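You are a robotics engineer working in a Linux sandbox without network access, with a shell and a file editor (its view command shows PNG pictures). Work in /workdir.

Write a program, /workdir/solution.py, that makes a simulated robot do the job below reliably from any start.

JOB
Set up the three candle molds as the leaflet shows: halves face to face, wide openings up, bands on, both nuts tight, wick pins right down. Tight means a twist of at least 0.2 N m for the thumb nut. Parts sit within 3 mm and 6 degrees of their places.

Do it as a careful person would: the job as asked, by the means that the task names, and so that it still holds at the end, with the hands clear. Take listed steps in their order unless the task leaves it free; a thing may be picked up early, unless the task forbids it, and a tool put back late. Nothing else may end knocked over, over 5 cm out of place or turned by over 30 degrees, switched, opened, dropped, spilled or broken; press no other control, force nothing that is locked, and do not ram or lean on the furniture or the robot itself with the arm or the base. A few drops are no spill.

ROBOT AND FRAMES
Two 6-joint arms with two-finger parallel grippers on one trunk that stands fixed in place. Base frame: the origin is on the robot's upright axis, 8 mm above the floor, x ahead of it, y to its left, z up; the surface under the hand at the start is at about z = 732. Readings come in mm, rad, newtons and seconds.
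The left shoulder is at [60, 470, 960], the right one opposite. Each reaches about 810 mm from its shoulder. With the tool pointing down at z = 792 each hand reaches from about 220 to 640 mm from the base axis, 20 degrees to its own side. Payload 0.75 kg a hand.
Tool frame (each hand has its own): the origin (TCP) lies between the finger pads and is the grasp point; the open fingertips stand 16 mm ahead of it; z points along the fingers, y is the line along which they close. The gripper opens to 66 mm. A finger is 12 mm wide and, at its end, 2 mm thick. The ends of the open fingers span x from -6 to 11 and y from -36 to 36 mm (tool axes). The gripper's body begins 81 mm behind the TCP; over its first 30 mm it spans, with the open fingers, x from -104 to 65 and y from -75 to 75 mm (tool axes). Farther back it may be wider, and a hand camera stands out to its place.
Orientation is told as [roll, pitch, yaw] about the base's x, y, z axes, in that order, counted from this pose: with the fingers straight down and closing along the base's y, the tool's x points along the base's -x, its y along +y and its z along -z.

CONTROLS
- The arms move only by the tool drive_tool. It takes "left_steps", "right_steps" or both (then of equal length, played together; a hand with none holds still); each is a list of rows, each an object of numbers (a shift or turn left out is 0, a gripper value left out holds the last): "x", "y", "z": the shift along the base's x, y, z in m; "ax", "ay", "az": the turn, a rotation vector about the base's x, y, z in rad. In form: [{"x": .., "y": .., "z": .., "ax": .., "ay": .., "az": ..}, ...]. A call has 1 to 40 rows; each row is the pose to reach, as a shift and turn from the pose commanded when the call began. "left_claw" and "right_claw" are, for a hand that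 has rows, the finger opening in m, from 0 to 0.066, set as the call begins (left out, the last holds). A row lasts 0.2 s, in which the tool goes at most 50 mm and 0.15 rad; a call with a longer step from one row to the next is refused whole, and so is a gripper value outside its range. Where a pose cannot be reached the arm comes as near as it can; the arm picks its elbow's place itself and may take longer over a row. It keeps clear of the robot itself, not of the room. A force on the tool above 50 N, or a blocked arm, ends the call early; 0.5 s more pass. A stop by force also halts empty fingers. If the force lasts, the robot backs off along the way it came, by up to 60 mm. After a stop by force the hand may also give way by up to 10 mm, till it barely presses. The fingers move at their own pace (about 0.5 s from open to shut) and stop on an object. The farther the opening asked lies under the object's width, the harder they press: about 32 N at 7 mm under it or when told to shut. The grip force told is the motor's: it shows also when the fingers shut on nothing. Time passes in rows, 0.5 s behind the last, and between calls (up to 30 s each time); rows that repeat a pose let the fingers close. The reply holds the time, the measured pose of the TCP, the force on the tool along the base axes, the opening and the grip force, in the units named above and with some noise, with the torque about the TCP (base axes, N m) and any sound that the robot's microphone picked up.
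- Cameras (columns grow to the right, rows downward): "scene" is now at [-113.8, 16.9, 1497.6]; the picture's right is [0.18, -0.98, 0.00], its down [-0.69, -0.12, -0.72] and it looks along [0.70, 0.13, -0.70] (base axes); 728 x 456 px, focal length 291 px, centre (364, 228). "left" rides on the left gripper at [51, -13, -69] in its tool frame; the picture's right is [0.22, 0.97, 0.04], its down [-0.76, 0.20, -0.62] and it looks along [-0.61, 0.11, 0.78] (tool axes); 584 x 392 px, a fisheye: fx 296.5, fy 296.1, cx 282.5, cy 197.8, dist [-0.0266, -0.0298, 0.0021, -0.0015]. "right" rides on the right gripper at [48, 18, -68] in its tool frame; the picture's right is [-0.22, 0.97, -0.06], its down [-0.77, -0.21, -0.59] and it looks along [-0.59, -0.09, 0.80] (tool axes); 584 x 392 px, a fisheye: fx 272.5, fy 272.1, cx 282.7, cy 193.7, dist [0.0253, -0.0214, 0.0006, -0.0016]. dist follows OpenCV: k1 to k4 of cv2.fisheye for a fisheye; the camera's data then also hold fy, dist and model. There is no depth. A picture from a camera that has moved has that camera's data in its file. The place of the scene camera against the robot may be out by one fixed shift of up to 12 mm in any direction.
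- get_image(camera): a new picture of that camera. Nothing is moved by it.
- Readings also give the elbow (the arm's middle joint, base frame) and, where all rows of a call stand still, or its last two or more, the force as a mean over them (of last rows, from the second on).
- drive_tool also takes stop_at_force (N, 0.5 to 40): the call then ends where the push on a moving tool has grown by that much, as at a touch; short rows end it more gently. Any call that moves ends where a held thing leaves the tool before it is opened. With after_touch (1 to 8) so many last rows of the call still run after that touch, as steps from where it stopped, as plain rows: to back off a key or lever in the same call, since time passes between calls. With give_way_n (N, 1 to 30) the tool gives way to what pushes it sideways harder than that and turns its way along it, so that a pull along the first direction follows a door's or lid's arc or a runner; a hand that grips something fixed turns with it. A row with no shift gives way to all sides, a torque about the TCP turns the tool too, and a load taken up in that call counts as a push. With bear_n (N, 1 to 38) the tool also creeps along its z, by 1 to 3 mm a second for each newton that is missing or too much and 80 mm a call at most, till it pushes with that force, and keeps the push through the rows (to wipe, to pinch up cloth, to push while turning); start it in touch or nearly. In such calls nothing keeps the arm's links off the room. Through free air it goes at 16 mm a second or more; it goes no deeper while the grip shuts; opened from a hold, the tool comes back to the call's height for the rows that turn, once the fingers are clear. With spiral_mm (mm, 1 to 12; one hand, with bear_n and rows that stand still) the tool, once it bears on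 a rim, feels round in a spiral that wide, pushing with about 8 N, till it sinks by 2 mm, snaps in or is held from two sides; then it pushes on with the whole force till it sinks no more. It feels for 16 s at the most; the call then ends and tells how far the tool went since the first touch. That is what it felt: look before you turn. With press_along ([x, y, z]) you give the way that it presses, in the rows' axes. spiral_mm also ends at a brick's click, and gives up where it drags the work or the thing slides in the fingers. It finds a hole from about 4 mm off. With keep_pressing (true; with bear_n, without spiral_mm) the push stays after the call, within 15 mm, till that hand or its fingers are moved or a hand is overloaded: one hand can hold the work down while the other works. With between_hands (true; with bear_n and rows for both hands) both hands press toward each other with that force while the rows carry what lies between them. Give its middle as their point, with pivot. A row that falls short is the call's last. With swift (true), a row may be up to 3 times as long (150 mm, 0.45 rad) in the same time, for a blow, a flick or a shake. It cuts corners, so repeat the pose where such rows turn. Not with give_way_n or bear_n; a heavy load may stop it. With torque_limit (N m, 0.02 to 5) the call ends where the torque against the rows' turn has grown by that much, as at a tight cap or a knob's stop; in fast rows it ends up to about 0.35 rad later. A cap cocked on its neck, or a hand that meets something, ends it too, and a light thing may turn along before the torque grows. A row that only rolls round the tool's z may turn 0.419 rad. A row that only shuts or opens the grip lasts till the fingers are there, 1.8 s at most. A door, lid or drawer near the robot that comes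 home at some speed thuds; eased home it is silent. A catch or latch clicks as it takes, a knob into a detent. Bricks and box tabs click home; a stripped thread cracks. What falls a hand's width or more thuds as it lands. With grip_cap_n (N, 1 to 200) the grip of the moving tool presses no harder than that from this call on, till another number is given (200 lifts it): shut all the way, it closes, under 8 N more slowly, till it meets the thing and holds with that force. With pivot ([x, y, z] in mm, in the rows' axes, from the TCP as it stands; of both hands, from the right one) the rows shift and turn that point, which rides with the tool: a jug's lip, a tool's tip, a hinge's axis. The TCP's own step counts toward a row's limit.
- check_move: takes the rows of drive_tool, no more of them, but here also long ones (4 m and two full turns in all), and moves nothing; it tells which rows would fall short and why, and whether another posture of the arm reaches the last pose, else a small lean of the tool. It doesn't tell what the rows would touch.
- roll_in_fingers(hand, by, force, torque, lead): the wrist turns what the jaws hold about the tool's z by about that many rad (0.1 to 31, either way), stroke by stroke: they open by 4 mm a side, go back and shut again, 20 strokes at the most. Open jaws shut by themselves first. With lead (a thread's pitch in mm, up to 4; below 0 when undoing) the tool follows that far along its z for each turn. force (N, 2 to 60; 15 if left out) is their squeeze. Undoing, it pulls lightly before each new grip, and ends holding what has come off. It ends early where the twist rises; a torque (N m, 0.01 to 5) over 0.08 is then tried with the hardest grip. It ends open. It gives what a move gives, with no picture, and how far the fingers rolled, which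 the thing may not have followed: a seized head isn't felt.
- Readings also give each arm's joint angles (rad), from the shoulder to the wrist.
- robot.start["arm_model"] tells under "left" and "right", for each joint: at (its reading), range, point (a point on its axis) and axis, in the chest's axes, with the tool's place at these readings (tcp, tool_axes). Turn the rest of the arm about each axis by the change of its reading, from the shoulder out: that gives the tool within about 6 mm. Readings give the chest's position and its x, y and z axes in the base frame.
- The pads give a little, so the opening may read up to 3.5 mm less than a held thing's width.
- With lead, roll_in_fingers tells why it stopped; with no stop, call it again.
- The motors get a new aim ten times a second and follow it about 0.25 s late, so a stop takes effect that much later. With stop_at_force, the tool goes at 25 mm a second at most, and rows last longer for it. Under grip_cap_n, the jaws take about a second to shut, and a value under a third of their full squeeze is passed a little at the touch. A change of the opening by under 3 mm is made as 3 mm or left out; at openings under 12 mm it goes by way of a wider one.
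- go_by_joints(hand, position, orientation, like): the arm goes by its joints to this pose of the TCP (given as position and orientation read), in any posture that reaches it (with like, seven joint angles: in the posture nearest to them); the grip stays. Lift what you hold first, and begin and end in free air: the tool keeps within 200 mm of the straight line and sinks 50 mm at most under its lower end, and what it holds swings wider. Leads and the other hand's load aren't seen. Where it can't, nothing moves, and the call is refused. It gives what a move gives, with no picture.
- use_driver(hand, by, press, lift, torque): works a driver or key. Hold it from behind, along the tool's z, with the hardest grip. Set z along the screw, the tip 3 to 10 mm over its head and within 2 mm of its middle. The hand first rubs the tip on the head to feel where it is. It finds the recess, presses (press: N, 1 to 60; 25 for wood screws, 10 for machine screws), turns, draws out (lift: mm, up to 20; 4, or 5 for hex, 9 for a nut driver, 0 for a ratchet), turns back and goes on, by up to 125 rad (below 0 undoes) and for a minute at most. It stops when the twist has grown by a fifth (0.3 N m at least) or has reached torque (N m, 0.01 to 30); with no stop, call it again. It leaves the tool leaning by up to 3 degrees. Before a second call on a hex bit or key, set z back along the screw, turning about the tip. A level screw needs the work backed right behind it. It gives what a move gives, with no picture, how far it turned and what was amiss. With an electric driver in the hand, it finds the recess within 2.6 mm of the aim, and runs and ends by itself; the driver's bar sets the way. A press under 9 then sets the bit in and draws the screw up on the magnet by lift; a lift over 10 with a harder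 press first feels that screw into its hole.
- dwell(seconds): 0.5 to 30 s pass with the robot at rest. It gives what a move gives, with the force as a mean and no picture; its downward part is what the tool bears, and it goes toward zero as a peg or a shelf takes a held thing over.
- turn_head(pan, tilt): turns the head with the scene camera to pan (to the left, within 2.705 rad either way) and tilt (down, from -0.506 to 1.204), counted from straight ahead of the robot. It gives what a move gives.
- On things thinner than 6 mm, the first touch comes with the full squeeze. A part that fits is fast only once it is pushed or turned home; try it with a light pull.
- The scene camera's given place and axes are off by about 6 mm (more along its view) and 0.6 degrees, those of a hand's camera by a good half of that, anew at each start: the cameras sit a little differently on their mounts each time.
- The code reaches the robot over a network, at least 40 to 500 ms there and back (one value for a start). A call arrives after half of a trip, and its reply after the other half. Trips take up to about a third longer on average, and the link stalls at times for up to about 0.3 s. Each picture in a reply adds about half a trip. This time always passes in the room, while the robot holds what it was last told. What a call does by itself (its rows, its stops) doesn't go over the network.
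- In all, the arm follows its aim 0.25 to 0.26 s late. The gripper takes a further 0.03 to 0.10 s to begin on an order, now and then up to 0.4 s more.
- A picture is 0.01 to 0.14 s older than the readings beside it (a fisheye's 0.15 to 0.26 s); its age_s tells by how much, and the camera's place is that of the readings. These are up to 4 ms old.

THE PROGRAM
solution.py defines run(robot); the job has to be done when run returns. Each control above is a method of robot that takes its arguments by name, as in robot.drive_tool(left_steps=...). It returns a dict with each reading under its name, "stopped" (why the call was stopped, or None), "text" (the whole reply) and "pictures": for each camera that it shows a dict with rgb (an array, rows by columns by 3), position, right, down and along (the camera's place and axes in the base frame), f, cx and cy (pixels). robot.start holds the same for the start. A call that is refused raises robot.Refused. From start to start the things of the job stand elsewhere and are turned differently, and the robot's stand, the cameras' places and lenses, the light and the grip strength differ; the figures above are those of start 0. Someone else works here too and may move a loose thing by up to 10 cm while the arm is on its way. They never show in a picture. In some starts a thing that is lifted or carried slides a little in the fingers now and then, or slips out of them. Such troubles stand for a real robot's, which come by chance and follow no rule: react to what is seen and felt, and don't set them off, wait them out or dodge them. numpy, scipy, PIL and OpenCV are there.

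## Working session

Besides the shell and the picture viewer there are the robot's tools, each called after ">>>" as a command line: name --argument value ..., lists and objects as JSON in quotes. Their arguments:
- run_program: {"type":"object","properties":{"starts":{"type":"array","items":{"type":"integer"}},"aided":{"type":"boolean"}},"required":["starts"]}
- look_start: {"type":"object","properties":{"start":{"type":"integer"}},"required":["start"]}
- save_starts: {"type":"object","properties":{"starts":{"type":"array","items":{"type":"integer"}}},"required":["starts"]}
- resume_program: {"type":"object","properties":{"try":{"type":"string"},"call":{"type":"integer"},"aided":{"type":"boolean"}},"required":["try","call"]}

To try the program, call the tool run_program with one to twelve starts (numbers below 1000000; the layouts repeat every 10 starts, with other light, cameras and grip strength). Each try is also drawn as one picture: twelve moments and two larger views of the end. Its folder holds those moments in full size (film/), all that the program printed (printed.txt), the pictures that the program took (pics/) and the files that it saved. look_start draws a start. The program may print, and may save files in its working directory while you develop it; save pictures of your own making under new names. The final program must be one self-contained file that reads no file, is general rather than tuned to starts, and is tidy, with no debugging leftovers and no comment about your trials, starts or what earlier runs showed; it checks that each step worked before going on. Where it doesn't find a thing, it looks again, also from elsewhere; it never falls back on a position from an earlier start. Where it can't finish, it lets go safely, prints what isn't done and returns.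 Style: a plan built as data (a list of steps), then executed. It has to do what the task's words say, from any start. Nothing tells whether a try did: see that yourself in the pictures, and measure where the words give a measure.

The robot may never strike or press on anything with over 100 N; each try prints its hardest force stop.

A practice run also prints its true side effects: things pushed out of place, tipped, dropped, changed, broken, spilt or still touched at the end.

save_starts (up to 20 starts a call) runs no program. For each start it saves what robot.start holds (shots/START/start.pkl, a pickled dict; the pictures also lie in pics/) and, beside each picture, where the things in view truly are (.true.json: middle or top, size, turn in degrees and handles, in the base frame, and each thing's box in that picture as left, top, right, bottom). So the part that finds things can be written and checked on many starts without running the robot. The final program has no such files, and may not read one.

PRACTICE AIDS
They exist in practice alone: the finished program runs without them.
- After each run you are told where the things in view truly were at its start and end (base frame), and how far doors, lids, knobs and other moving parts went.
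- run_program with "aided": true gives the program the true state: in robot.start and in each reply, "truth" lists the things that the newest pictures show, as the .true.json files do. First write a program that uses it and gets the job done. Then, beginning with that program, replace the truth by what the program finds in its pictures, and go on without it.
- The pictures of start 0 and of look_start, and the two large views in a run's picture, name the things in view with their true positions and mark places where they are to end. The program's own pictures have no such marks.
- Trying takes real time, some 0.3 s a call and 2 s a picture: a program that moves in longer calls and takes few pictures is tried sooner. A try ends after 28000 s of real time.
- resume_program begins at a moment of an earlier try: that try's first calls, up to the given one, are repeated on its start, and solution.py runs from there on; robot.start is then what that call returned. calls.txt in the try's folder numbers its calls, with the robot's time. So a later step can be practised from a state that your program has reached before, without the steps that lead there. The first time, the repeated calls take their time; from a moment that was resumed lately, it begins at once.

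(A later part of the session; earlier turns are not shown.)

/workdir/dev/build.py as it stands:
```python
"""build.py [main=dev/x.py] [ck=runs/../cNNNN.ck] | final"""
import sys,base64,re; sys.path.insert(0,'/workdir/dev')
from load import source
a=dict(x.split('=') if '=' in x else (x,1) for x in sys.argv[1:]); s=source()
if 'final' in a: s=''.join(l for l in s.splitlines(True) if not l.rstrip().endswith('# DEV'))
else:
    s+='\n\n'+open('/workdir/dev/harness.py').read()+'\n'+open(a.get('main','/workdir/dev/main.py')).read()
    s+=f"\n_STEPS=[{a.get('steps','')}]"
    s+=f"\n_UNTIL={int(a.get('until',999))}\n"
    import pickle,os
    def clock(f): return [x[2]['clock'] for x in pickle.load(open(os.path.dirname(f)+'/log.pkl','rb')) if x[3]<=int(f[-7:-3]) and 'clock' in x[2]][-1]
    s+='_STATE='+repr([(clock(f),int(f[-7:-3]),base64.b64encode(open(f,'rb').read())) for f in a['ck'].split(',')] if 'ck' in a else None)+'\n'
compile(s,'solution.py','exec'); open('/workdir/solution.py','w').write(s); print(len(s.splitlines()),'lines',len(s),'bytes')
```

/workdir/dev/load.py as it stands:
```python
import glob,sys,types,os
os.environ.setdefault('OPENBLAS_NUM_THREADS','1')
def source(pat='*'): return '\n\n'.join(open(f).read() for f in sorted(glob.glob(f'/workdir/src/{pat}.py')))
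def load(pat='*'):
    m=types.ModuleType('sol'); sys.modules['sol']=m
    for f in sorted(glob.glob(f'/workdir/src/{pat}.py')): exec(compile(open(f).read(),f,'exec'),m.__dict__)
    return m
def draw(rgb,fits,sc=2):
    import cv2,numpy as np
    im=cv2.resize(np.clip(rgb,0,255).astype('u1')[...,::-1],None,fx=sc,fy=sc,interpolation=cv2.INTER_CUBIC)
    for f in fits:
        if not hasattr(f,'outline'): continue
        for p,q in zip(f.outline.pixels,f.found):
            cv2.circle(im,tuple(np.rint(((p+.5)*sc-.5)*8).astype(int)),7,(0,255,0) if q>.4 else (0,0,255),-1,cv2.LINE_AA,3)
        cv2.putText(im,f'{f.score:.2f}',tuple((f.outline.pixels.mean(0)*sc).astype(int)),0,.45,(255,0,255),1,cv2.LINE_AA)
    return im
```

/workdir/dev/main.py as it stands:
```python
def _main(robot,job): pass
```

View /workdir/runs/047_start102/film.png

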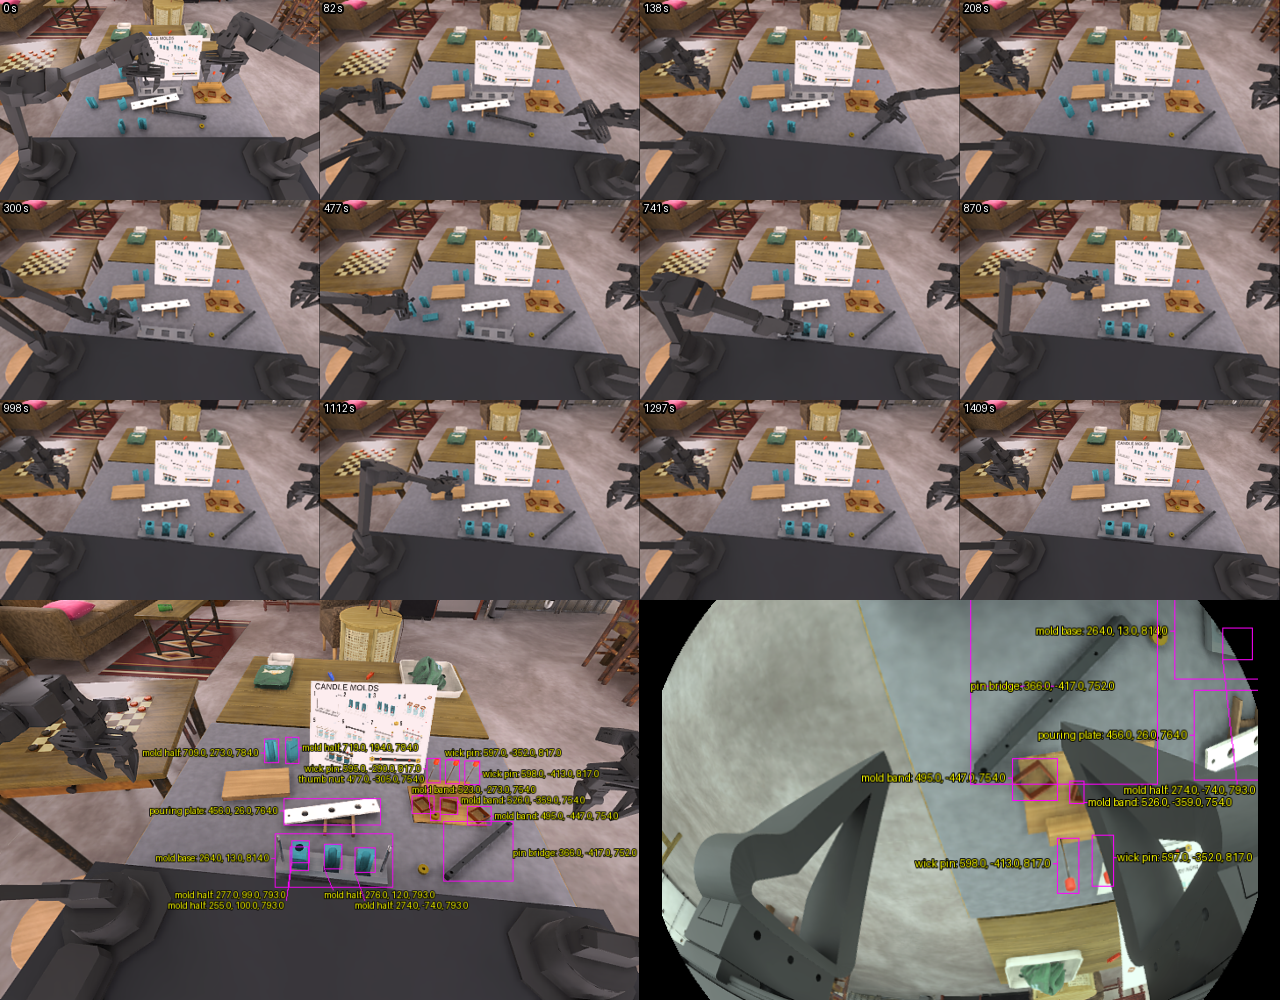

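View /workdir/runs/047_start108/film.png

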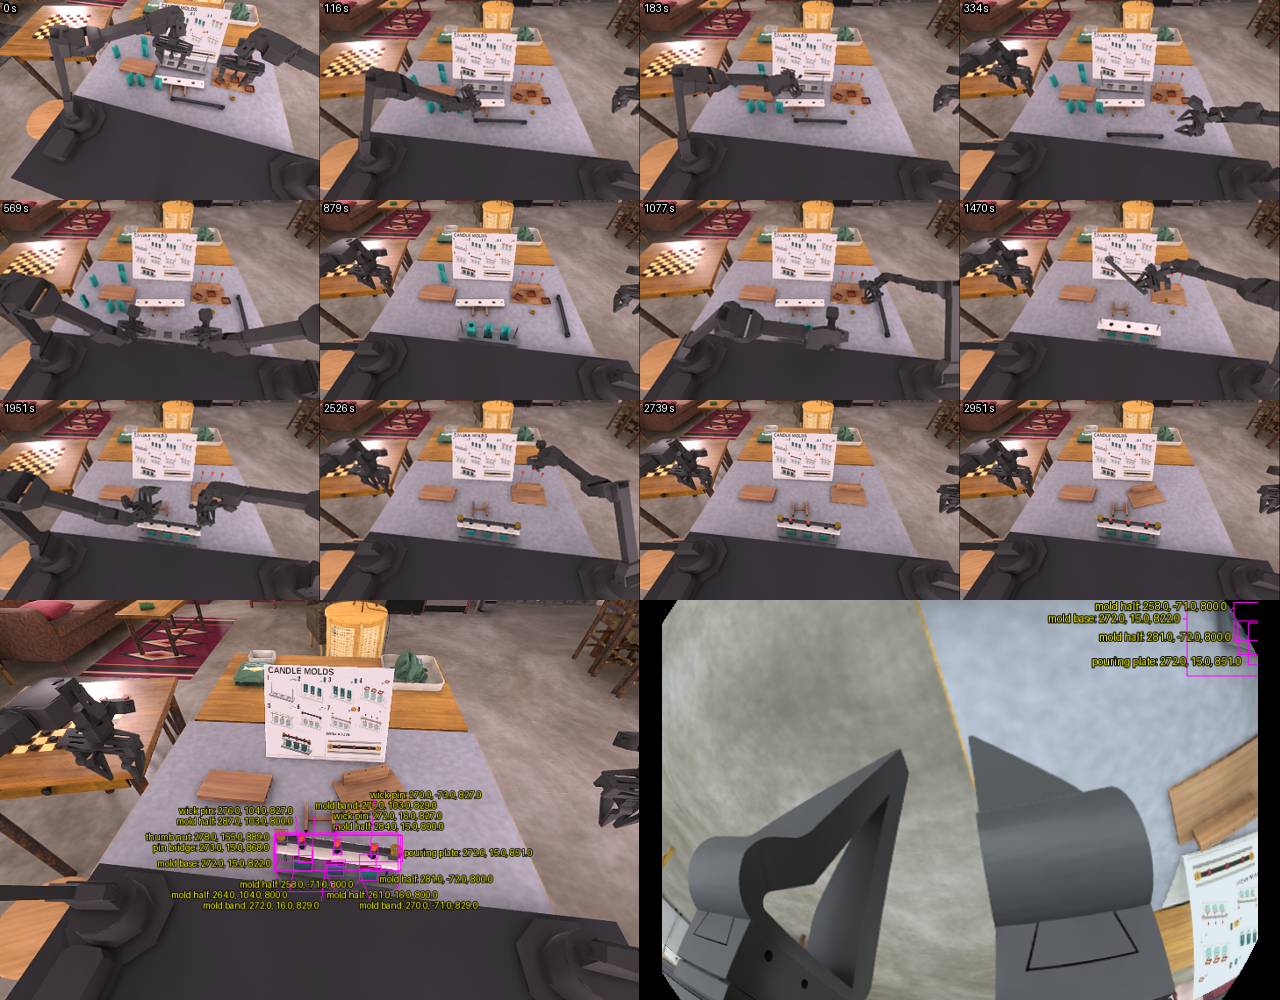

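```bash
cd /workdir && cat src/g_room.py
```

```text
# --------------------------------------------------------------------------
# Grips, clearances, routes and viewpoints
# --------------------------------------------------------------------------

BACK_OFF, SPARE_OPENING = 45, 10


class Body:
    """Solids that move with the tool."""

    def __init__(self, solids):
        self.planes = np.vstack([solid.planes for solid in solids])
        self.starts = np.cumsum([0] + [len(solid.planes) for solid in solids[:-1]])
        self.corners = np.vstack([solid.corners for solid in solids])
        self.low, self.high = self.corners.min(0), self.corners.max(0)

    def gap(self, T, cloud):
        points, reach = apply(inverse(T), cloud[:, :3]), cloud[:, 3:] + 40
        near = ((points > self.low - reach) & (points < self.high + reach)).all(1)
        distances = np.maximum.reduceat(self.planes[:, :3] @ points[near].T + self.planes[:, 3:], self.starts)
        return (distances - cloud[near, 3]).min(initial=40)

    def lowest(self, T):
        return (self.corners @ T[2, :3]).min() + T[2, 3]


PALM = Body(HAND_BODY)


class Grip:
    """A way to hold a part: the tool is turned by R in the part's frame, with its point tip at the part's point."""

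    def __init__(self, point, R, tip, width, merit):
        self.point, self.R, self.reach, self.width, self.merit = np.array(point, float), R, R @ tip, width, merit

    def tool(self, T, scale, nearly=4 * DEG):
        """The tool's pose for a part at T; a part that seems nearly level is taken as level."""
        up = T[:3, :3] @ np.round(T[2, :3])
        R = (rot(np.cross(up, Z)) if angle(up, Z) < nearly else np.eye(3)) @ T[:3, :3]
        return pose(apply(T, scale * self.point) - R @ self.reach, R @ self.R)


def grips(points, headings, width, leans, merit=1.0, depth=0, camera_above=1.0, ways=(1, -1), tip=TIP, sides=AS_IS):
    """Grips in which the fingers close along a heading and their tips pass a point by some depth.

    They lean either way, with the camera on either side, and count less the farther they are from the first lean.
    """
    both_ways = sorted({way * lean for lean in leans for way in ways})
    return [Grip(point, side @ rot((across - 90) * DEG * Z) @ rot(lean * DEG * Y) @ TOOL_DOWN @ rot(roll * DEG * Z),
                 tip - depth * Z, width,
                 merit * (1 - abs(abs(lean) - leans[0]) / 200) * (camera_above if lean * (roll - 90) < 0 else 1))
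            for side, point, across, lean, roll in itertools.product(sides, points, headings, both_ways, (0, 180))]


# fitting: grips in which a part can be put in its place; others: grips that only do for moving it;
# alike: turns that leave it the same; lift: how far it is first raised; keys: the points that have to line up;
# play: how far (mm, degrees) it may lie from the middle of its seat.
Handling = namedtuple("Handling", "fitting others alike lift keys play")
HANDLING = {
    "half": Handling(
        grips([(0, 0, 70)], [0], 42, (25, 32, 15, 40, 0), camera_above=0.8, ways=[-1])
        + grips([(-16, 0, 70), (16, 0, 70)], [90], 19, (0, 15, 30), 0.6),
        grips([(0, 0, 70)], [0], 42, (25, 32, 15, 40), camera_above=0.8, ways=[1])
        + grips([(0, 0, 72)], [0], 42, (55, 68, 80), 0.9, depth=5)
        + grips([(0, 0, 72)], [-24, 24], 46, (55, 68, 80), 0.6, depth=12)
        + grips([(0, 0, 72)], [-45, 45], 43, (68, 55, 80), 0.4, depth=18)
        + grips([(-16, 0, 72), (16, 0, 72)], [90], 19, (45, 55, 68, 80), 0.7)
        + grips([(-16, 0, 76), (16, 0, 76)], [78, 102], 20, (35, 50), 0.5)
        + grips([(0, 0, 45), (0, 0, 15)], [0], 42, (90, 65, 120, 150), 0.4, depth=5)
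        + grips([(-16, 0, 15), (16, 0, 15)], [90], 19, (90, 65, 120, 150), 0.3),
        AS_IS, 40, [(-21, 0, 0), (21, 0, 0)], ((0.5, 0.4, 0.3), (0.5, 0.4, 0.7))),
    "band": Handling(
        grips([(0, 0, 4)], [90], 45.8, (0, 12, 24, 33)) + grips([(0, 0, 4)], [0], 49.6, (0, 12, 24, 33)),
        grips([(0, -21.4, 4), (0, 21.4, 4)], [90], 3, (0, 20, 35), 0.5)
        + grips([(-23.3, 0, 4), (23.3, 0, 4)], [0], 3, (0, 20, 35), 0.5)
        + grips([(0, 0, 7)], [90], 45.8, (40, 46), 0.4) + grips([(0, 0, 7)], [0], 49.6, (40, 46), 0.4),
        turns(Z, 0, 180), 30, [(-21, 0, 0), (21, 0, 0)], ((0.9, 0.8, 0.4), 1)),
    "plate": Handling(
        grips([(0, 0, -4)], [90], 52, (0, 10, 20, 28, 35)) + grips([(0, 0, 1.5)], [90], 52, (0, 10, 20, 28, 35), 0.7),
        grips([(-45, 0, 1.5), (45, 0, 1.5)], [90], 52, (0, 20, 35), 0.2),
        turns(Z, 0, 180), 30, [(x, 0, 0) for x in STUDS], (0.4, (0.4, 0.1, 0.15))),
    "bridge": Handling(
        grips([(0, 0, 10)], [90], 16, (0, 10, 20, 28, 35)),
        grips([(-45, 0, 10), (45, 0, 10)], [90], 16, (0, 20, 35), 0.2)
        + grips([(-95, 0, 8), (95, 0, 8)], [90], 16, (0, 20, 35), 0.06)
        + grips([(-60, 0, 20), (60, 0, 20)], [90], 14, (20, 0, 35), 0.3, depth=4, sides=turns(X, 90, -90, 180)),
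        turns(Z, 0, 180), 30, [(x, 0, 0) for x in STUDS], (0.4, (0.4, 0.1, 0.15))),
    "nut": Handling(
        grips([(0, 0, 4.5)], [90], 28, [0], tip=TIP * Z)[:1],
        grips([(0, 0, 6)], [90], 28, (15, 28, 36), 0.9, ways=[1])
        + grips([(0, 0, 8.5)], [90], 28, (45, 50, 135, 130, 180), 0.5, ways=[1]),
        turns(Z, *range(0, 360, 30)), 30, [(0, 0, 0)], (0.3, 1)),
    "pin": Handling(
        grips([(0, 0, 129)], [90], 15, (15, 30, 45, 60, 75), depth=4, ways=[1]),
        grips([(0, 0, 130)], [90], 15, (90, 115), 0.4, depth=4, ways=[1])
        + grips([(0, 0, 100), (0, 0, 65)], [90], 3, (90, 65, 115), 0.1, depth=4, ways=[1])
        + grips([(0, 0, 30)], [90], 3, (90, 65, 115), 0.05, depth=3, ways=[1]),
        turns(Z, *range(0, 360, 15)), 45, [(0, 0, 0)], (0.5, 0.4)),
}


@lru_cache(None)
def odd_grips(name):
    """Makeshift grips for a part that lies badly: the usual ones, swung, askew and shifted at random."""
    handling, shape, found = HANDLING[name], KINDS[name].shape.scaled(), []
    cloud = balls(shape.points, np.abs(shape.radius))
    for usual in chance.choice(handling.fitting + handling.others, 6000 // len(handling.alike)):
        askew, shift = chance.normal(0, (8 * DEG, 0, 5 * DEG)), chance.uniform(-3, 3, 3) * (1, 0, 1)
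        R = usual.R @ rot(chance.normal(0, 25 * DEG) * Y) @ rot(askew)
        grip = Grip(usual.point, R, usual.reach @ usual.R + shift * min(1, usual.width / 20), usual.width,
                    min(usual.merit, 0.2) / (1 + 5 * norm(askew)))
        if open_hand(round(min(grip.width + SPARE_OPENING, WIDE_OPEN))).gap(grip.tool(np.eye(4), 1), cloud) > 1.5:
            found.append(grip)
    return found


def arm_gap(arm, q, body, cloud):
    """How near the hand, its load or the forearm come to the balls of a cloud."""
    T, places, _ = arm.chain(q)
    along = unit(places[3] - places[2])
    beside = cloud[:, :3] - places[2]
    beside -= np.outer(np.clip(beside @ along, 0, arm.fore), along)
    return min(body.gap(T, cloud), (norm(beside, axis=1) - cloud[:, 3]).min() - 45)


class Room:
    """What stands in a hand's way just now. Places where a hand was caught or a camera saw badly are shunned."""

    def __init__(self, scene, without=(), arm=None):
        self.table, self.walls = scene.kit.table, [TRUNK, SLAB] + scene.walls
        self.snags, self.poor_views = scene.snags, scene.poor_views
        parts = [part for part in scene.parts if part not in without and part.trust > 0]
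        self.cloud = np.vstack([SLAB_EDGE, scene.pin_block] + [part.cloud() for part in parts]
                               + ([] if arm is None else [arm.cloud()]))

    def gap(self, arm, q, body):
        T = arm.forward(q)
        return min(arm_gap(arm, q, body, self.cloud), arm.own_gap(q, body), PALM.lowest(T) - self.table - 3,
                   *(wall.distance(apply(T, body.corners)).min() for wall in self.walls))

    def rate(self, arm, T, width, lift):
        """From 0 to 1: how well the hand can take or leave a part at this tool pose."""
        body = open_hand(round(min(width + SPARE_OPENING, WIDE_OPEN)))
        if body.lowest(T) < self.table - 3 or arm.slack(arm.joints(T)) < 0:
            return 0
        poses = [backed(T, BACK_OFF), backed(T, BACK_OFF / 2), T] + [shifted(T, h * lift * Z) for h in (0.3, 0.6, 1)]
        path = [arm.joints(P) for P in poses]
        slack = arm.path_slack(path)
        if slack < 0:
            return 0
        gap = min(self.gap(arm, q, body) for q in path)
        snags = sum(norm(log(inverse(snag) @ T) / np.repeat((20, 0.5), 3)) < 1 for snag in self.snags)
        return (ramp(gap, 0, 8) * (0.1 + 0.9 * ramp(slack, 0, 0.25)) * 0.3 ** snags
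                * (0.3 + 0.7 * ramp(PALM.lowest(T) - self.table, 12, 25)))

    def way_up(self, arm, T, body, back, level):
        """The postures from a tool pose, first back along the fingers and then up to a level over the table."""
        P = backed(T, back)
        path = [arm.joints(T), *arm.line(T, P) * (back > 0),
                *arm.line(P, arm.raised(P, self.table + level - body.lowest(P)))]
        return [path[0], *np.unwrap(path, axis=0)[1:].clip(*arm.limits.T)]

    def route(self, arm, T, body):
        """A path to a tool pose, by way of the lowest level that is clear, and how well it keeps its distance."""
        start, best = arm.pose(), (-np.inf, None)
        near = max(norm(apply(start, body.corners) - apply(T, body.corners), axis=1)) < 70
        for out, back, level in itertools.product((0, 110), (0, 110), (0, 125, 180, 230)[not near:]):
            up, down = self.way_up(arm, start, body, back, level), self.way_up(arm, T, body, out, level)[::-1]
            across = arm.swing(up[-1], down[0])
            path = [arm.angles()] + up[1:] + across + down[1:]
            gaps = np.array([self.gap(arm, q, body) for q in path])
            gone = np.clip(np.arange(len(path)) + 1 - len(up), 0, len(across))
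            to_go = len(across) - gone
            needs = np.minimum(min(gaps[0], 10) + 6 * gone, gaps[-1].clip(1, 10) + 6 * to_go).clip(max=25)
            merit = 1 + min(0, ((gaps - needs) / needs.clip(5)).min()) + 4 * min(0, arm.path_slack(path) + 0.05)
            if merit > best[0]:
                best = merit, path[1:]
                self.why = out, back, level, gaps.min(), gaps.argmin(), arm.path_slack(path), len(up), len(across), len(down)  # DEV
            if merit > 0.7:
                break
        return best

    def vantage(self, arm, points, solids, distance, slope, blind=0 * X):
        """A tool pose from which the camera sees the points, best from that far and steep, not along blind."""
        target, now, options = points.mean(0), arm.angles(), []
        gaze = rot(np.cross(unit(TIP + 18 * X - arm.camera.value[:3, 3]), Z))
        for yaw, down, spin in itertools.product(range(0, 360, 20), range(15, 90, 15), range(0, 360, 60)):
            look = rot(yaw * DEG * Z) @ rot((90 + down) * DEG * Y)
            R = look @ rot(spin * DEG * Z) @ gaze
            poor = sum(angle(target - place, look[:, 2]) < 28 * DEG for place in self.poor_views)
            for farther in (1, 1.3, 1.7, 2.2):
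                T = pose(target - farther * distance * look[:, 2] - R @ arm.camera.value[:3, 3], R)
                q = arm.joints(T)
                if arm.slack(q) > 0.1:
                    options.append((1.5 * farther + abs(down - slope) / 30 + 0.12 * norm(q - now)
                                    + norm(backed(T, arm.hand)[:3, 3] - arm.shoulder) / 300
                                    + 3 * (unit(look[:2, 2]) @ blind[:2]) ** 2 + 2 * poor, T, q))
        body, best, blocked = open_hand(WIDE_OPEN), (np.inf, None), 0
        for cost, T, q in sorted(options, key=lambda option: option[0]):
            if cost > best[0] or blocked > 20:
                break
            if body.lowest(T) > self.table + 60 and self.gap(arm, q, body) > 25:
                to_camera = inverse(T @ arm.camera.value)
                seen = apply(to_camera, points)
                cost += 5 * hidden(seen, in_the_way([s.placed(to_camera) for s in solids], seen), 1, 6).mean()
                if cost < best[0] and self.route(arm, T, body)[0] > 0.4:
                    best = cost, T
                blocked += cost < best[0]
        return best[1]


@lru_cache(None)
def open_hand(opening):
    return Body(hand_solids(opening))
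```

```bash
cd /workdir && cat src/i_hands.py
```

```text
# --------------------------------------------------------------------------
# Picking parts up and putting them down
# --------------------------------------------------------------------------

Hold = namedtuple("Hold", "rating arm grip turn")
NO_HOLD, ANY_HOLD = Hold(0, None, None, None), Hold(1, None, None, None)
POOR_HOLD = 0.04


def best_pair(takes, leaves=None):
    """The hold that does best both for taking and for leaving a part."""
    leaves = dict.fromkeys(takes, ANY_HOLD) if leaves is None else leaves
    return max((hold._replace(rating=hold.rating * leaves[key].rating * hold.grip.merit)
                for key, hold in takes.items() if key in leaves), key=lambda hold: hold.rating, default=NO_HOLD)


class Hands(Rig):
    def holds(self, room, name, T, lift, keys):
        """Of the (arm, grip) pairs, those that work on a part at T, best first."""
        found = []
        for arm, grip in keys:
            best = NO_HOLD
            for turn in HANDLING[name].alike:
                rating = room.rate(arm, grip.tool(T @ pose(R=turn), self.kit.scale), grip.width * self.kit.scale, lift)
                if rating > best.rating:
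                    best = Hold(rating, arm, grip, turn)
                if rating == 1:
                    break
            found += [best] * int(best.rating > 0)
        return {hold[1:3]: hold for hold in sorted(found, key=lambda hold: -hold.rating * hold.grip.merit)}

    def takes(self, part, without=(), odd=False):
        handling = HANDLING[part.name]
        choice = handling.fitting + handling.others + (odd_grips(part.name) if odd else [])
        return self.holds(Room(self, [part, *without]), part.name, part.pose(), handling.lift,
                          itertools.product(self.arms, choice))

    def any_takes(self, part):
        """The holds that work on a part, with makeshift ones if the usual ones do badly."""
        takes = self.takes(part)
        return takes if best_pair(takes).rating > POOR_HOLD else self.takes(part, odd=True)

    def free_space(self, keep_out=None):
        """For each cell of the table, how far the bare mat reaches around it."""
        bare = (np.abs(self.table_tones()) < (0.035, 0.035, 0.35)).all(-1)
        taken = np.vstack([other.cloud()[:, :2] for other in self.parts if other.parent not in self.arms])
        bare &= cKDTree(taken).query(GRID[..., :2])[0] > CELL
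        for solid in self.base.solids()[:1] + [keep_out] * (keep_out is not None):
            bare &= solid.distance(WORK_AREA + (self.kit.table + 10) * Z).reshape(bare.shape) > 0
        return CELL * ndimage.distance_transform_edt(bare)

    def bare_places(self, part, space, rests):
        """Poses in which the part could rest on the bare mat, with how roomy they are (0 to 1), in random order."""
        places = []
        for spot in chance.permutation(GRID[(space > 25) & (GRID[..., 0] < 620)])[:1500]:
            R = rot(chance.uniform(-np.pi, np.pi) * Z) @ chance.choice(rests)
            T = part.shape.resting(R, spot + self.kit.table * Z)
            outline = part.cloud(T)[::3, :2] - GRID[0, 0, :2]
            least = ndimage.map_coordinates(space, outline.T / CELL, order=1).min()
            if least > 14:
                places.append((0.3 + 0.7 * ramp(least, 14, 45) * ramp(outline[:, 0].min(), 20, 110), T))
        return places

    def stopover(self, part, takes, leaves, keep_out=None):
        """The best hold and place for putting a part on the table, as near upright as can be, to be taken anew."""
        space, best = self.free_space(keep_out), (0, None, None)
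        rests = KINDS[part.name].rests[part.name == "pin":]
        for _, alike in itertools.groupby(rests, lambda R: round(R[2, 2])):
            if takes and best[0] == 0:
                best = self.best_place(part, takes, leaves, self.bare_places(part, space, list(alike)))
        return best

    def best_place(self, part, takes, leaves, places):
        firsts, seconds = ([key for arm in self.arms for key in [key for key in holds if key[0] is arm][:8]]
                           for holds in (takes, leaves))
        room, limit, best = Room(self, [part]), best_pair(takes).rating, (0, None, None)
        reach = [max(min(norm((arm.shoulder - T[:3, 3])[:2]) for arm, _ in keys)
                     for keys in (firsts, seconds or firsts)) for _, T in places]
        places = sorted(((roominess * (1 - ramp(abs(far - 400), 100, 350)), T)
                         for (roominess, T), far in zip(places, reach)), key=lambda place: -round(place[0], 1))
        for tried, (roominess, T) in enumerate(places):
            if best[0] > limit * roominess * (1 - tried / 400):
                break
            first = best_pair(takes, self.holds(room, part.name, T, 30, firsts))
            if first.rating * roominess > best[0]:
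                second = best_pair(self.holds(room, part.name, T, 30, seconds), leaves)
                rating = first.rating * roominess * (0.01 + second.rating)
                if rating > best[0]:
                    best = rating, first, T
        return best

    def pick(self, part, hold, lift=0):
        """Take a part from where it lies, or from the other hand."""
        arm, giver, width = hold.arm, part.parent, hold.grip.width * self.kit.scale
        part.relabel(hold.turn)
        T, R = hold.grip.tool(part.pose(), self.kit.scale), part.pose()[:3, :3]
        note('pick', part.name, part.middle(), arm.side, 'rating', hold.rating, 'lean', angle(T[:3, 2], -Z) / DEG, 'width', width, 'camera', 'above' if T[2, 0] > 0 else 'below')  # DEV
        self.travel(arm, backed(T, BACK_OFF), WIDE_OPEN)
        for _ in range(3):
            fit = self.look(arm, part)[1].get(part)
            part.relabel(max(HANDLING[part.name].alike, key=lambda turn: np.vdot(part.pose()[:3, :3] @ turn, R)))
            before, T = T, hold.grip.tool(part.pose(), self.kit.scale)
            change = log(inverse(before) @ T)
            if fit is None or not fit.good() or norm(change[:3]) > 20 or norm(change[3:]) > 15 * DEG:
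                part.misses += 1
                if part.misses > 1 and not giver:
                    self.dismiss(part)
                raise Trouble(f"the {part.name} isn't where it was")
            if norm(change[:3]) < 3:
                break
            self.glide(arm, backed(T, BACK_OFF))
        self.glide(arm, backed(T, 32), opening=width + SPARE_OPENING + 4)
        self.reach_in(arm, T)
        part.attach(arm)
        part.width = width
        self.set_fingers({arm: 0})
        note('  width', arm.opening, 'of', width)  # DEV
        part.shake(1.5, 2)
        part.slip(2, 3)
        if abs(arm.opening + 1 - width) > 6:
            self.snags.append(T)
            self.let_go(arm, giver)
            raise Trouble(f"the fingers missed the {part.name}")
        if giver:
            self.draw_back(giver, 2.5 * BACK_OFF)
        self.glide(arm, shifted(T, max(lift, HANDLING[part.name].lift) * Z), 8)

    def reach_in(self, arm, T):
        """Bring the open fingers round a part: line them up, go in, and stop if they meet something."""
        def miss():
            return apply(inverse(T) @ arm.pose(), TIP) - TIP

        if norm(miss()[:2]) > 3:
            self.settle(arm, backed(T, 30), within=3)
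        for attempt in range(3):
            self.glide(arm, T, 6, gain=0)
            if norm(miss()) > 4: note('  reach miss', miss(), 'attempt', attempt, arm.trim * 1000)  # DEV
            if norm(miss()) > SNAG * (1 if attempt else 1.5):
                self.snags.append(T)
                self.glide(arm, backed(T, BACK_OFF))
                raise Trouble("something is in the fingers' way")
            arm.note_lag(0.4 if attempt else 0.6)
            if norm(miss()) < 1.4:
                break

    def draw_back(self, arm, mm=BACK_OFF):
        self.set_fingers({arm: arm.opening + SPARE_OPENING})
        self.glide(arm, backed(arm.pose(), mm), 8)

    def let_go(self, arm, parent):
        """Leave the held part with its new parent."""
        part = self.held(arm)
        part.attach(parent)
        part.shake(1.5, 2)
        self.draw_back(arm)

    def hand_over(self, part, takes, leaves):
        """Pick a part up and pass it to the other hand in the air, so that it can be left; gives that arm."""
        pairs = [pair for pair in itertools.product(takes.values(), leaves.values()) if pair[0].arm is not pair[1].arm]
        room, best = Room(self, [part]), (0,)
        for pair in itertools.islice(itertools.cycle(pairs), 6000):
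            first, second = pair
            T = pose(chance.normal((390, 0, self.kit.table + 220), 35), rot(chance.normal(0, 2, 3)))
            tools = [hold.grip.tool(T, self.kit.scale) for hold in pair]
            giving, taking = first.arm.joints(tools[0]), second.arm.joints(tools[1])
            slack = min(first.arm.slack(giving), second.arm.slack(taking),
                        first.arm.slack(first.arm.joints(backed(tools[0], 2.5 * BACK_OFF))))
            rating = first.rating * second.rating * ramp(slack, 0, 0.5)
            if rating > best[0]:
                rating *= ramp(arm_gap(second.arm, taking, open_hand(WIDE_OPEN), first.arm.cloud(giving)), 0, 30)
            if rating > best[0]:
                rating *= min(room.rate(hold.arm, tool, hold.grip.width, 30) for hold, tool in zip(pair, tools))
                best = max(best, (rating, first, second, T), key=lambda option: option[0])
        if best[0] == 0:
            raise Trouble(f"the {part.name} can't be turned upright")
        _, first, second, T = best
        note('  hand over', best[0], T[:3, 3], 'up', T[:3, 2])  # DEV
        self.pick(part, first)
        self.check_load(first.arm)
        self.travel(first.arm, T @ inverse(part.value))
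        self.check_load(first.arm)
        self.pick(part, second._replace(turn=np.eye(3)))
        self.park(first.arm)
        return second.arm

    def check_load(self, arm):
        """See how the part sits in the fingers; tells whether it was made out."""
        part = self.held(arm)
        for least in (CLEAR_SCORE, KEEP_SCORE, KEEP_SCORE):
            self.check_fingers(arm)
            fit = self.look(arm, part)[1].get(part)
            if fit and fit.good() and fit.score > least:
                return True
            part.slip(6, 12)
        return False

    def best_turn(self, arm, T, lift):
        """Of the poses that look the same as T, the one in which the held part is best left."""
        part = self.held(arm)
        room = Room(self, [part])
        options = [T @ pose(R=turn) for turn in HANDLING[part.name].alike]
        ratings = [room.rate(arm, P @ inverse(part.value), arm.opening, lift) for P in options]
        if max(ratings) == 0:
            raise Trouble(f"the {part.name} can't be put there as it is held")
        return options[np.argmax(ratings)]

    def put_down(self, arm, T):
        part = self.held(arm)
        self.check_load(arm)
        T = self.best_turn(arm, T, 25)
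        note('put down', part.name, T[:3, 3])  # DEV
        self.travel(arm, shifted(T, 25 * Z) @ inverse(part.value))
        self.check_load(arm)
        T = shifted(T, (self.kit.table - apply(T, part.shape.corners)[:, 2].min()) * Z)
        self.settle(arm, shifted(T, 6 * Z) @ inverse(part.value), within=2)
        self.glide(arm, shifted(T, -4 * Z) @ inverse(part.value), 2, gain=0)
        note('  rests at', part.pose()[2, 3] - T[2, 3], 'up', T[2, 2])  # DEV
        self.let_go(arm, None)

    def put_away(self, arm):
        """Put the held part on any bare place."""
        part = self.held(arm)
        space, room = self.free_space(), Room(self, [part])
        for rest in KINDS[part.name].rests[part.name == "pin":] + [part.pose()[:3, :3]]:
            places = self.bare_places(part, space, [rest @ turn for turn in HANDLING[part.name].alike])
            ratings = [roominess * room.rate(arm, T @ inverse(part.value), arm.opening, 25)
                       / (600 + norm(T[:3, 3] - part.middle())) for roominess, T in places]
            if any(ratings):
                return self.put_down(arm, places[np.argmax(ratings)][1])
        return self.put_anyhow(arm)

    def put_anyhow(self, arm):
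        """Lower the held part, as it hangs, onto the barest spot nearby."""
        part = self.held(arm)
        merits = self.free_space() - 0.2 * norm((GRID - part.middle())[..., :2], axis=-1)
        spot = WORK_AREA[merits.argmax()] + self.kit.table * Z
        T = part.shape.resting(part.pose()[:3, :3], spot) @ inverse(part.value)
        self.travel(arm, shifted(T, max(0, self.kit.table + 3 - open_hand(WIDE_OPEN).lowest(T)) * Z))
        self.draw_back(arm)
        self.drop(part)

    def fetch(self, name, T, lift, near):
        """Pick up a part of this kind, one of the near ones if any, so that it can be left at T; gives the arm."""
        inspected = []
        for _ in range(12):
            self.search_for(name)
            near = [part for part in near if part in self.loose(name)]
            leaves = self.holds(Room(self, near), name, T, lift, itertools.product(self.arms, HANDLING[name].fitting))
            if not leaves:
                raise Trouble(f"the place for the {name} can't be reached")
            offers = {part: self.takes(part) for part in near or self.loose(name)}
            part = max(offers, key=lambda part: min(best_pair(offers[part], leaves).rating, 0.7) + 0.1 * part.trust
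                       + 0.3 * best_pair(offers[part]).rating + 0.2 * (part in inspected))
            if part not in inspected:
                self.inspect(part)
                inspected.append(part)
                continue
            takes = self.any_takes(part)
            if name == "bridge" and takes and not part.upright:
                return self.hand_over(part, takes, leaves)
            hold, (rating, first, place) = best_pair(takes, leaves), (0, None, None)
            if hold.rating < (0.03 if name == "pin" else 0.3):
                rating, first, place = self.stopover(part, takes, leaves)
                note('  direct', hold.rating, 'stopover', rating, 'take', best_pair(takes).rating)  # DEV
            rise = lift * (norm((part.pose() - T)[:2, 3]) < 25)
            if rating > 1.5 * hold.rating:
                self.pick(part, first, rise)
                self.put_down(first.arm, place)
            elif hold.rating > 0.02:
                self.pick(part, hold, rise)
                return hold.arm
            else:
                self.make_room(part, takes)
            inspected, near = [], []
        raise Trouble(f"no {name} could be taken")

    def make_room(self, part, takes):
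        """Move a neighbour that keeps the hand from a part, or else shift the part itself in any way."""
        middle, hold = part.middle(), best_pair(takes)
        near = sorted((other for other in self.loose() if other not in (part, self.base)),
                      key=lambda other: norm(other.cloud()[:, :2] - middle[:2], axis=1).min())
        for count, neighbour in enumerate(near[:5], 1):
            if best_pair(self.takes(part, near[:count])).rating > max(POOR_HOLD, 2 * hold.rating):
                return self.set_aside(neighbour, block((-150, -150, -99), (150, 150, 99)).placed(pose(middle)))
        return self.shift(part, hold)

    def shift(self, part, hold):
        if hold is NO_HOLD:
            if part.fallen:
                self.dismiss(part)
            raise Trouble(f"the {part.name} can't be reached")
        self.pick(part, hold)
        self.put_away(hold.arm)

    def set_aside(self, part, keep_out):
        if not self.inspect(part):
            return
        takes = self.any_takes(part)
        from_above = dict.fromkeys(itertools.product(self.arms, HANDLING[part.name].fitting[:2]), ANY_HOLD)
        _, hold, place = self.stopover(part, takes, from_above, keep_out)
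        if hold is None:
            self.shift(part, best_pair(takes))
        else:
            self.pick(part, hold)
            self.put_down(hold.arm, place)
```

```bash
cd /workdir && sed -n '1,/^class Carrying/p' src/j_job.py
```

```text
# --------------------------------------------------------------------------
# The steps of the job
# --------------------------------------------------------------------------

# A part's place on the base: where its origin goes, its heading, the height at which it first meets the other parts,
# and how far beside its place it hovers, enters, and is pushed at the end.
Seat = namedtuple("Seat", "name place yaw entry beside", defaults=[(0, 0, 0)])
HOVER, SEAT_MM, SEAT_ANGLE = 12, 3, 6 * DEG
LIGHT_GRIP, HARD_GRIP = 10, 200
# Twists (N m) as read at the wrist, whose own friction makes up about 0.04 of them.
SNUG_TWIST, LEAST_TWIST, TIGHT_TWIST = 0.14, 0.27, 0.35
BASE_WEIGHT, STUD_GRIP = 11.5, 110


@lru_cache(None)
def column(x, y):
    return block((-x, -y, -200), (x, y, 200))


def strength(reach, wrist_reach):
    """How many newtons a hand can lift with its fingers and its wrist that far out from the shoulder."""
    return (13400 - 16 * wrist_reach) / reach - 3


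def best_tilt(T, scale, enough):
    """How many newtons the arms can lift at the base's studs, and the tilted pose that shares the load to that end."""
    options = []
    for degrees in sorted(range(-18, 19, 3), key=abs):
        P = T @ turned(np.eye(4), degrees * DEG * Y, np.sign(degrees) * 150 * scale * X)
        studs = apply(P, scale * np.array([(x, 0, STUD_GRIP) for x in STUDS]))[:, :2]
        shares = norm(studs[::-1] - apply(P, 12 * Z)[:2], axis=1) / norm(studs[1] - studs[0])
        reaches = norm(studs - ((60, 470), (60, -470)), axis=1)
        options.append((min(*(strength(reaches, reaches - 140) / shares), enough), P))
    return max(options, key=lambda option: option[0])


class Job(Hands):
    failed_lifts = 0

    def survey(self):
        """Find the hand cameras' mounts and the parts."""
        self.call("turn_head", pan=0.1, tilt=0.85)
        view = self.overview()
        for arm in self.arms:
            shots = [(View(self.robot.start["pictures"][arm.side]), self.robot.start[arm.side + "_gripper_width"]),
                     (self.picture(arm.side), arm.opening)]
            arm.camera.value = find_mount(shots, arm.camera.value)
            A = adjoint(inverse(arm.camera.value))
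            arm.camera.loosen(A @ spread(0.4, 0.3) @ A.T)
        for name in ("plate", "bridge", "base"):
            if not self.loose(name):
                self.discover(view, self.head, name)
        self.find_base()
        self.middle = self.base.middle()[1]
        self.find_leaflet()
        self.sweep(LOOSE_KINDS)
        self.find_pin_block()

    def find_base(self):
        """Its y is to point away from the robot."""
        self.search_for("base")
        self.base = self.loose("base")[0]
        if self.base.pose()[0, 1] < 0:
            self.base.relabel(rot(np.pi * Z))

    def find_leaflet(self):
        """The leaflet is the white card that leans back behind the base."""
        behind = apply(inverse(self.base.pose()), GRID)[..., 1] > 55
        white = GRID[ndimage.binary_opening((self.table_tones()[..., 2] > 0.25) & behind, iterations=2)]
        if len(white) > 100:
            R = max(turns(Z, *range(-20, 21)), key=lambda R: (white @ R[:, 0] < (white @ R[:, 0]).min() + 14).sum())
            x, y, _ = (white @ R).T
            ends = y[x < x.min() + 30].min() - 8, y[x < x.min() + 30].max() + 8
            corners = [(x.min() + back, end, self.kit.table + z) for end in ends
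                       for back, z in ((-6, 0), (150, 0), (75, 330), (150, 330))]
            self.walls = [Solid(corners @ R.T)]
            note('leaflet', self.walls[0].corners[[0, 4], :2])  # DEV

    def find_pin_block(self):
        pins = sorted((part.middle() for part in self.loose("pin") if part.trust > 1), key=lambda p: p[1])
        if len(pins) > 1:
            along = unit((pins[-1] - pins[0]) * (1, 1, 0))
            row = np.linspace(pins[0] - 22 * along, pins[-1] + 22 * along, 40) * (1, 1, 0) + (self.kit.table + 40) * Z
            self.pin_block = balls(np.vstack([row + aside * np.cross(Z, along) for aside in (-15, 0, 15)]), 0)

    def wood(self):
        """Points on the wooden boards and rests, with the piece of its rest that the plate may hide."""
        wood = GRID[self.table_tones()[..., 0] > 0.06] + (self.kit.table + 10) * Z
        for part in self.loose("nut") + self.loose("band"):
            wood = wood[norm(wood - part.middle(), axis=1) > part.shape.high[0] + 20]
        for plate in self.loose("plate"):
            wood = np.vstack([wood, apply(plate.pose(), plate.shape.points * (0.4, 1.4, 0))])
        return wood

    def footprint_gap(self, poses, points):
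        """How near the base in any of these poses comes to the points, as seen from above."""
        footprint = column(*self.base.shape.high[:2].round())
        return min(footprint.placed(T).distance(points[:, :3]).min(initial=99) for T in poses)

    def working_place(self, wood):
        """Where the base is to stand: close to the robot, where both hands reach it from above."""
        places = [pose((x, y, self.kit.table), rot(-np.pi / 2 * Z)) for x in (264, 254) for y in (15, 35, -5)]
        return max(places, key=lambda T: min(self.footprint_gap([T], wood), 15))

    def seems_bare(self, T):
        """Whether a close look shows no small part that has got unseen to where the base is to stand."""
        known = list(self.parts)
        for arm, x in zip(self.arms, SOCKETS[::2]):
            self.scan([arm], apply(T, x * X), ("half", "band", "nut", "pin"), True, 130)
            for part in self.parts:
                if part not in known and self.footprint_gap([T], part.cloud()) < 20:
                    self.inspect(part)
                    return False
        return True

    def base_lies_flat(self):
        return apply(self.base.pose(), self.base.shape.corners * (1, 1, 0))[:, 2].max() < self.kit.table + 4

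    def base_within_reach(self):
        T = self.base.pose()
        near = abs(T[0, 3] - 259) < 17 and abs(T[1, 3] - 15) < 35
        return near and angle(T[:3, 1], X) < 5 * DEG and self.base_lies_flat()

    def lifting_place(self, wood, others):
        """Where to slide the base so that the arms can lift it, and the parts that are in the way."""
        start, need = self.base.pose(), BASE_WEIGHT + 2 + 2 * self.failed_lifts
        bother = 1 / (1 + 3 * self.failed_lifts)
        clouds = ([wood] + [part.cloud() for part in others]
                  + [np.linspace(*wall.corners[[0, 4]]) for wall in self.walls])
        margins = [min(self.footprint_gap([start], cloud) - 1, 3 + 7 * bother) for cloud in clouds]
        best = best_tilt(start, self.kit.scale, need)[0] + 0.4 * bother, start, []
        for size in np.geomspace(1, 0.1, 1500):
            T = (start if size > 0.5 else best[1]) @ exp(size * chance.normal(0, (45, 45, 0, 0, 0, 0.3)))
            step = log(inverse(start) @ T)
            merit = best_tilt(T, self.kit.scale, need)[0] - bother * (norm(step[:2]) + 150 * abs(step[5])) / 300
            if merit > best[0]:
                way = between(start, T, 4)
                met = [self.footprint_gap(way, cloud) < margin for cloud, margin in zip(clouds, margins)]
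                blocking = list(itertools.compress(others, met[1:]))
                merit -= 1.5 * bother * len(blocking)
                if len(blocking) == sum(met) and merit > best[0]:
                    best = merit, T, blocking
        note('  lifting place', best[0], log(inverse(start) @ best[1]) * (1, 1, 0, 0, 0, 57), [p.name for p in best[2]])  # DEV
        return best[1:]

    def bring_base(self):
        """Clear the working place and carry the base there; where it is too heavy to lift, first slide it nearer."""
        slid = False
        for arm in filter(self.held, self.arms):
            self.put_away(arm)
        for _ in range(12):
            if self.base_within_reach():
                return
            self.find_lost()
            wood, others = self.wood(), [part for part in self.loose() if part is not self.base]
            goal = self.working_place(wood)
            may_slide = not slid and self.base_lies_flat()
            place, blocking = self.lifting_place(wood, others) if may_slide else (self.base.pose(), [])
            blocking += [part for part in others if self.footprint_gap([goal], part.cloud()) < 20
                         or self.footprint_gap([goal], part.middle()[None]) < (80 if part.name == "bridge" else 55)
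                         or part.name == "half" and self.footprint_gap(between(place, goal, 9)[1:], part.cloud()) < 25]
            if blocking:
                lane = Solid(np.vstack([column(215, 95).placed(T).corners for T in (goal, place)]))
                self.set_aside(blocking[0], lane)
            elif not np.allclose(place, self.base.pose()):
                Carrying(self, between(self.base.pose(), place, 3), (50, 85, STUD_GRIP), BASE_WEIGHT / 3).run()
                slid = True
            elif self.seems_bare(goal):
                Carrying(self, self.base_way(goal, others), (STUD_GRIP,), BASE_WEIGHT).run()
        raise Trouble("the base doesn't get to its working place")

    def base_way(self, goal, others):
        """The poses through which the base is carried: tilted toward the weaker arm at first, and just high enough."""
        start = self.base.pose()
        stops = between(best_tilt(start, self.kit.scale, 1.6 * BASE_WEIGHT)[1], goal, 5)
        top = max([30] + [part.cloud()[:, 2].max() - self.kit.table for part in others
                          if self.footprint_gap(between(start, goal, 9)[1:], part.cloud()) < 25])
        lows = [apply(T, self.base.shape.corners)[:, 2].min() - self.kit.table for T in stops]
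        note('  tilt', angle(stops[0][:3, 2], Z) / DEG, 'top', top)  # DEV
        return ([start, shifted(stops[0], 12 * Z)] + [shifted(T, (top + 28 - low) * Z) for T, low in zip(stops, lows)]
                + [shifted(goal, 5 * Z)])

    def look_at_base(self):
        """Look at it with each free hand's camera; gives what was made out of it and of the parts that it bears."""
        seen = set()
        for arm in self.free_arms(self.base.middle()):
            points = apply(self.base.pose(), np.array([(x, 0, 70) for x in SOCKETS]))
            if self.face([arm], points, 250, 50, Y, self.parts):
                seen |= self.made_out(self.look(arm, self.base)[1])
        return seen

    def seek_base(self):
        """Look at the whole of the base from afar, to find it again after a shove."""
        points = apply(self.base.pose(), np.array([(1.2 * x, 0, 70) for x in (*STUDS, 0)]))
        arm = self.face(self.free_arms(self.base.middle()), points, 330, 50, Y, self.parts)
        if arm:
            self.refit_base(self.picture(arm.side), arm.camera)

    def refit_base(self, view, camera):
        """Fit the base and what it bears from many poses, and keep the outcome in which most of it fits."""
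        parts = sorted([self.base] + self.seated(), key=lambda part: part.name != "plate")
        T, before, outcomes = self.base.pose(), self.belief.state(), []
        for degrees, x in itertools.product(range(-35, 36, 5), SOCKETS):
            self.belief.restore(before)
            self.base.rest_at(T @ pose(x * X, rot(degrees * DEG * Z)), 30, 3)
            fits = self.fit_in_turn(view, camera, parts, None).values()
            outcomes.append((sum((fit.score - KEEP_SCORE) * fit.extent for fit in fits), self.belief.state()))
        note('  refit base', np.sort([o[0] for o in outcomes])[::-1][:6])  # DEV
        self.belief.restore(max(outcomes + [(0, before)], key=lambda outcome: outcome[0])[1])

    def made_out(self, fits):
        """What fits of the base and the parts that it bears; nothing if the plate, which shows best, doesn't."""
        seen = {part for part in [self.base] + self.seated() if part in fits and fits[part].good()}
        return seen if seen >= fits.keys() & self.seated("plate") else set()

    def seat_pose(self, seat):
        return pose(self.kit.scale * np.array(seat.place), rot(seat.yaw * DEG * Z))

    def occupant(self, seat):
        return next((part for part in self.seated() if part.seat == seat), None)

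    def sits_in(self, part, seat):
        """Whether the part's top is where the seat wants it.

        A nut may be farther down its stud, and a band, which its mold half hides, may seem farther off.
        """
        T, handling = inverse(self.seat_pose(seat)) @ part.seen_from(self.base)[0], HANDLING[part.name]
        tops = self.kit.scale * np.array(handling.keys) + part.shape.high[2] * Z
        floor = (-np.inf, -np.inf, 0 if part.name == "nut" and T[2, 3] > -12 else -np.inf)
        miss = min(norm(np.maximum(apply(T, tops) - tops @ R.T, floor), axis=1).max() for R in handling.alike)
        note('  sits', part.name, apply(T, tops) - tops, rotvec(T[:3, :3]) / DEG)  # DEV
        return max(miss / SEAT_MM, angle(T[:3, 2], Z) / SEAT_ANGLE) < (1.5 if part.name == "band" else 1)

    def confirm(self, part, arm=None):
        """Make sure by eye that a part sits in its seat; if not, it and what it holds up count as loose again."""
        for slope in (None, 55, 35)[arm is None:]:
            if slope:
                part.shake(2, 3, apply(part.pose(), part.shape.high[2] * Z))
                points = apply(part.pose(), part.shape.points[part.shape.points[:, 2] > part.shape.high[2] - 15][::6])
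                arm = self.face(self.free_arms(part.middle()), points, max(170, 1.6 * part.shape.high[0]), slope,
                                ignoring=[part])
            fit = arm and self.look(arm, part)[1].get(part)
            if fit and fit.good() and self.sits_in(part, part.seat):
                return True
        mold = part.seat.place[0] if part.name == "half" else None
        for other in self.seated():
            if other is part or other.seat.place[0] == mold and other.seat.place[1] <= 0:
                other.unseat()
        return False

    def check_molds(self, suspects):
        """Make sure of these seated parts, unless the plate covers them; tells whether they all sit right."""
        return bool(self.seated("plate")) or all([self.confirm(part) for part in suspects if part.seat])

    def allow_for_play(self):
        """The base may have been nudged, and each part may lie anywhere within the play of its seat."""
        self.base.shake((1, 1, 0.1), (0.02, 0.02, 0.3), self.base.pose()[:3, 3])
        for part in self.seated():
            if part.name != "nut":
                part.value = self.seat_pose(part.seat)
                part.renew(0 * part.own(), spread(*HANDLING[part.name].play))

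    def strays(self):
        """The loose parts that lie on the base or against it, the halves last."""
        over = block(self.base.shape.low, self.base.shape.high + 99 * Z).placed(self.base.pose())
        return [part for part in sorted(self.loose(), key=lambda part: part.name == "half")
                if part is not self.base and part.trust > 0 and over.distance(part.cloud()[:, :3]).min() < 3]

    def clear_base(self, seat):
        """Take the loose parts off the base, but for one of the seat's kind, which may turn out to sit in it."""
        for part in self.strays():
            if part in self.parts and self.inspect(part) and part.name == seat.name and self.sits_in(part, seat):
                part.attach(self.base)
                part.seat = seat
                return
        self.find_lost()
        for part in self.strays():
            if part in self.parts and (part.name != seat.name or len(self.strays()) > 1):
                self.set_aside(part, None)

    def fit(self, seat):
        """Fetch a part and put it in its seat."""
        arm = next(filter(self.held, self.arms), None)
        if arm and (self.held(arm).name != seat.name or self.strays()):
            arm = self.put_away(arm)
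        if self.strays():
            self.clear_base(seat)
        if not self.occupant(seat):
            goal, lift = self.base.pose() @ self.seat_pose(seat), seat.entry * self.kit.scale + HOVER
            arm = arm or self.fetch(seat.name, goal, lift, self.strays())
            checkpoint(self, 'holding')  # DEV
            (PinInsertion if seat.name == "pin" else Insertion)(self, arm, seat).run()

    def run_down(self, seat):
        Screwing(self, seat).run_down()

    def touch_down(self, seat):
        Screwing(self, seat).turn_till(SNUG_TWIST)

    def tighten(self, seat):
        Tightening(self, seat).turn_till(TIGHT_TWIST)

    def recover(self, setbacks):
        """Take stock after a step went wrong; where it keeps going wrong, the hand begins afresh."""
        for arm in self.arms:
            if not self.held(arm):
                self.set_fingers({arm: max(arm.opening + SPARE_OPENING, 30)}, grip_cap_n=HARD_GRIP)
            elif not self.check_load(arm) or setbacks % (4 if self.held(arm).name == "pin" else 2) == 0:
                self.put_away(arm)
        if self.base is None:
            return
        for afresh in (setbacks % 3 == 0, True):
            if afresh:
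                self.seek_base()
            self.base.shake((4, 4, 0.1), (0.02, 0.02, 1), self.base.pose()[:3, 3])
            seen = self.look_at_base()
            if any(KINDS[part.name].count == 1 for part in seen):
                break
        else:
            if self.seated():
                raise Trouble("the base can't be made out")
            self.drop(self.base)
            self.find_base()
        self.check_molds([part for part in self.seated() if part not in seen])
        self.find_lost()

    def withdraw(self):
        """Leave nothing in the fingers and take both hands away."""
        for way_out in (self.put_away, self.put_anyhow):
            for arm in filter(self.held, self.arms):
                with suppress(Trouble):
                    way_out(arm)
        for arm in 2 * sorted(self.arms, key=lambda arm: -arm.pose()[2, 3]):
            with suppress(Trouble):
                self.park(arm)


class Carrying:
```

```bash
cd /workdir && python3 dev/build.py
```

```text
2825 lines 141906 bytes
```

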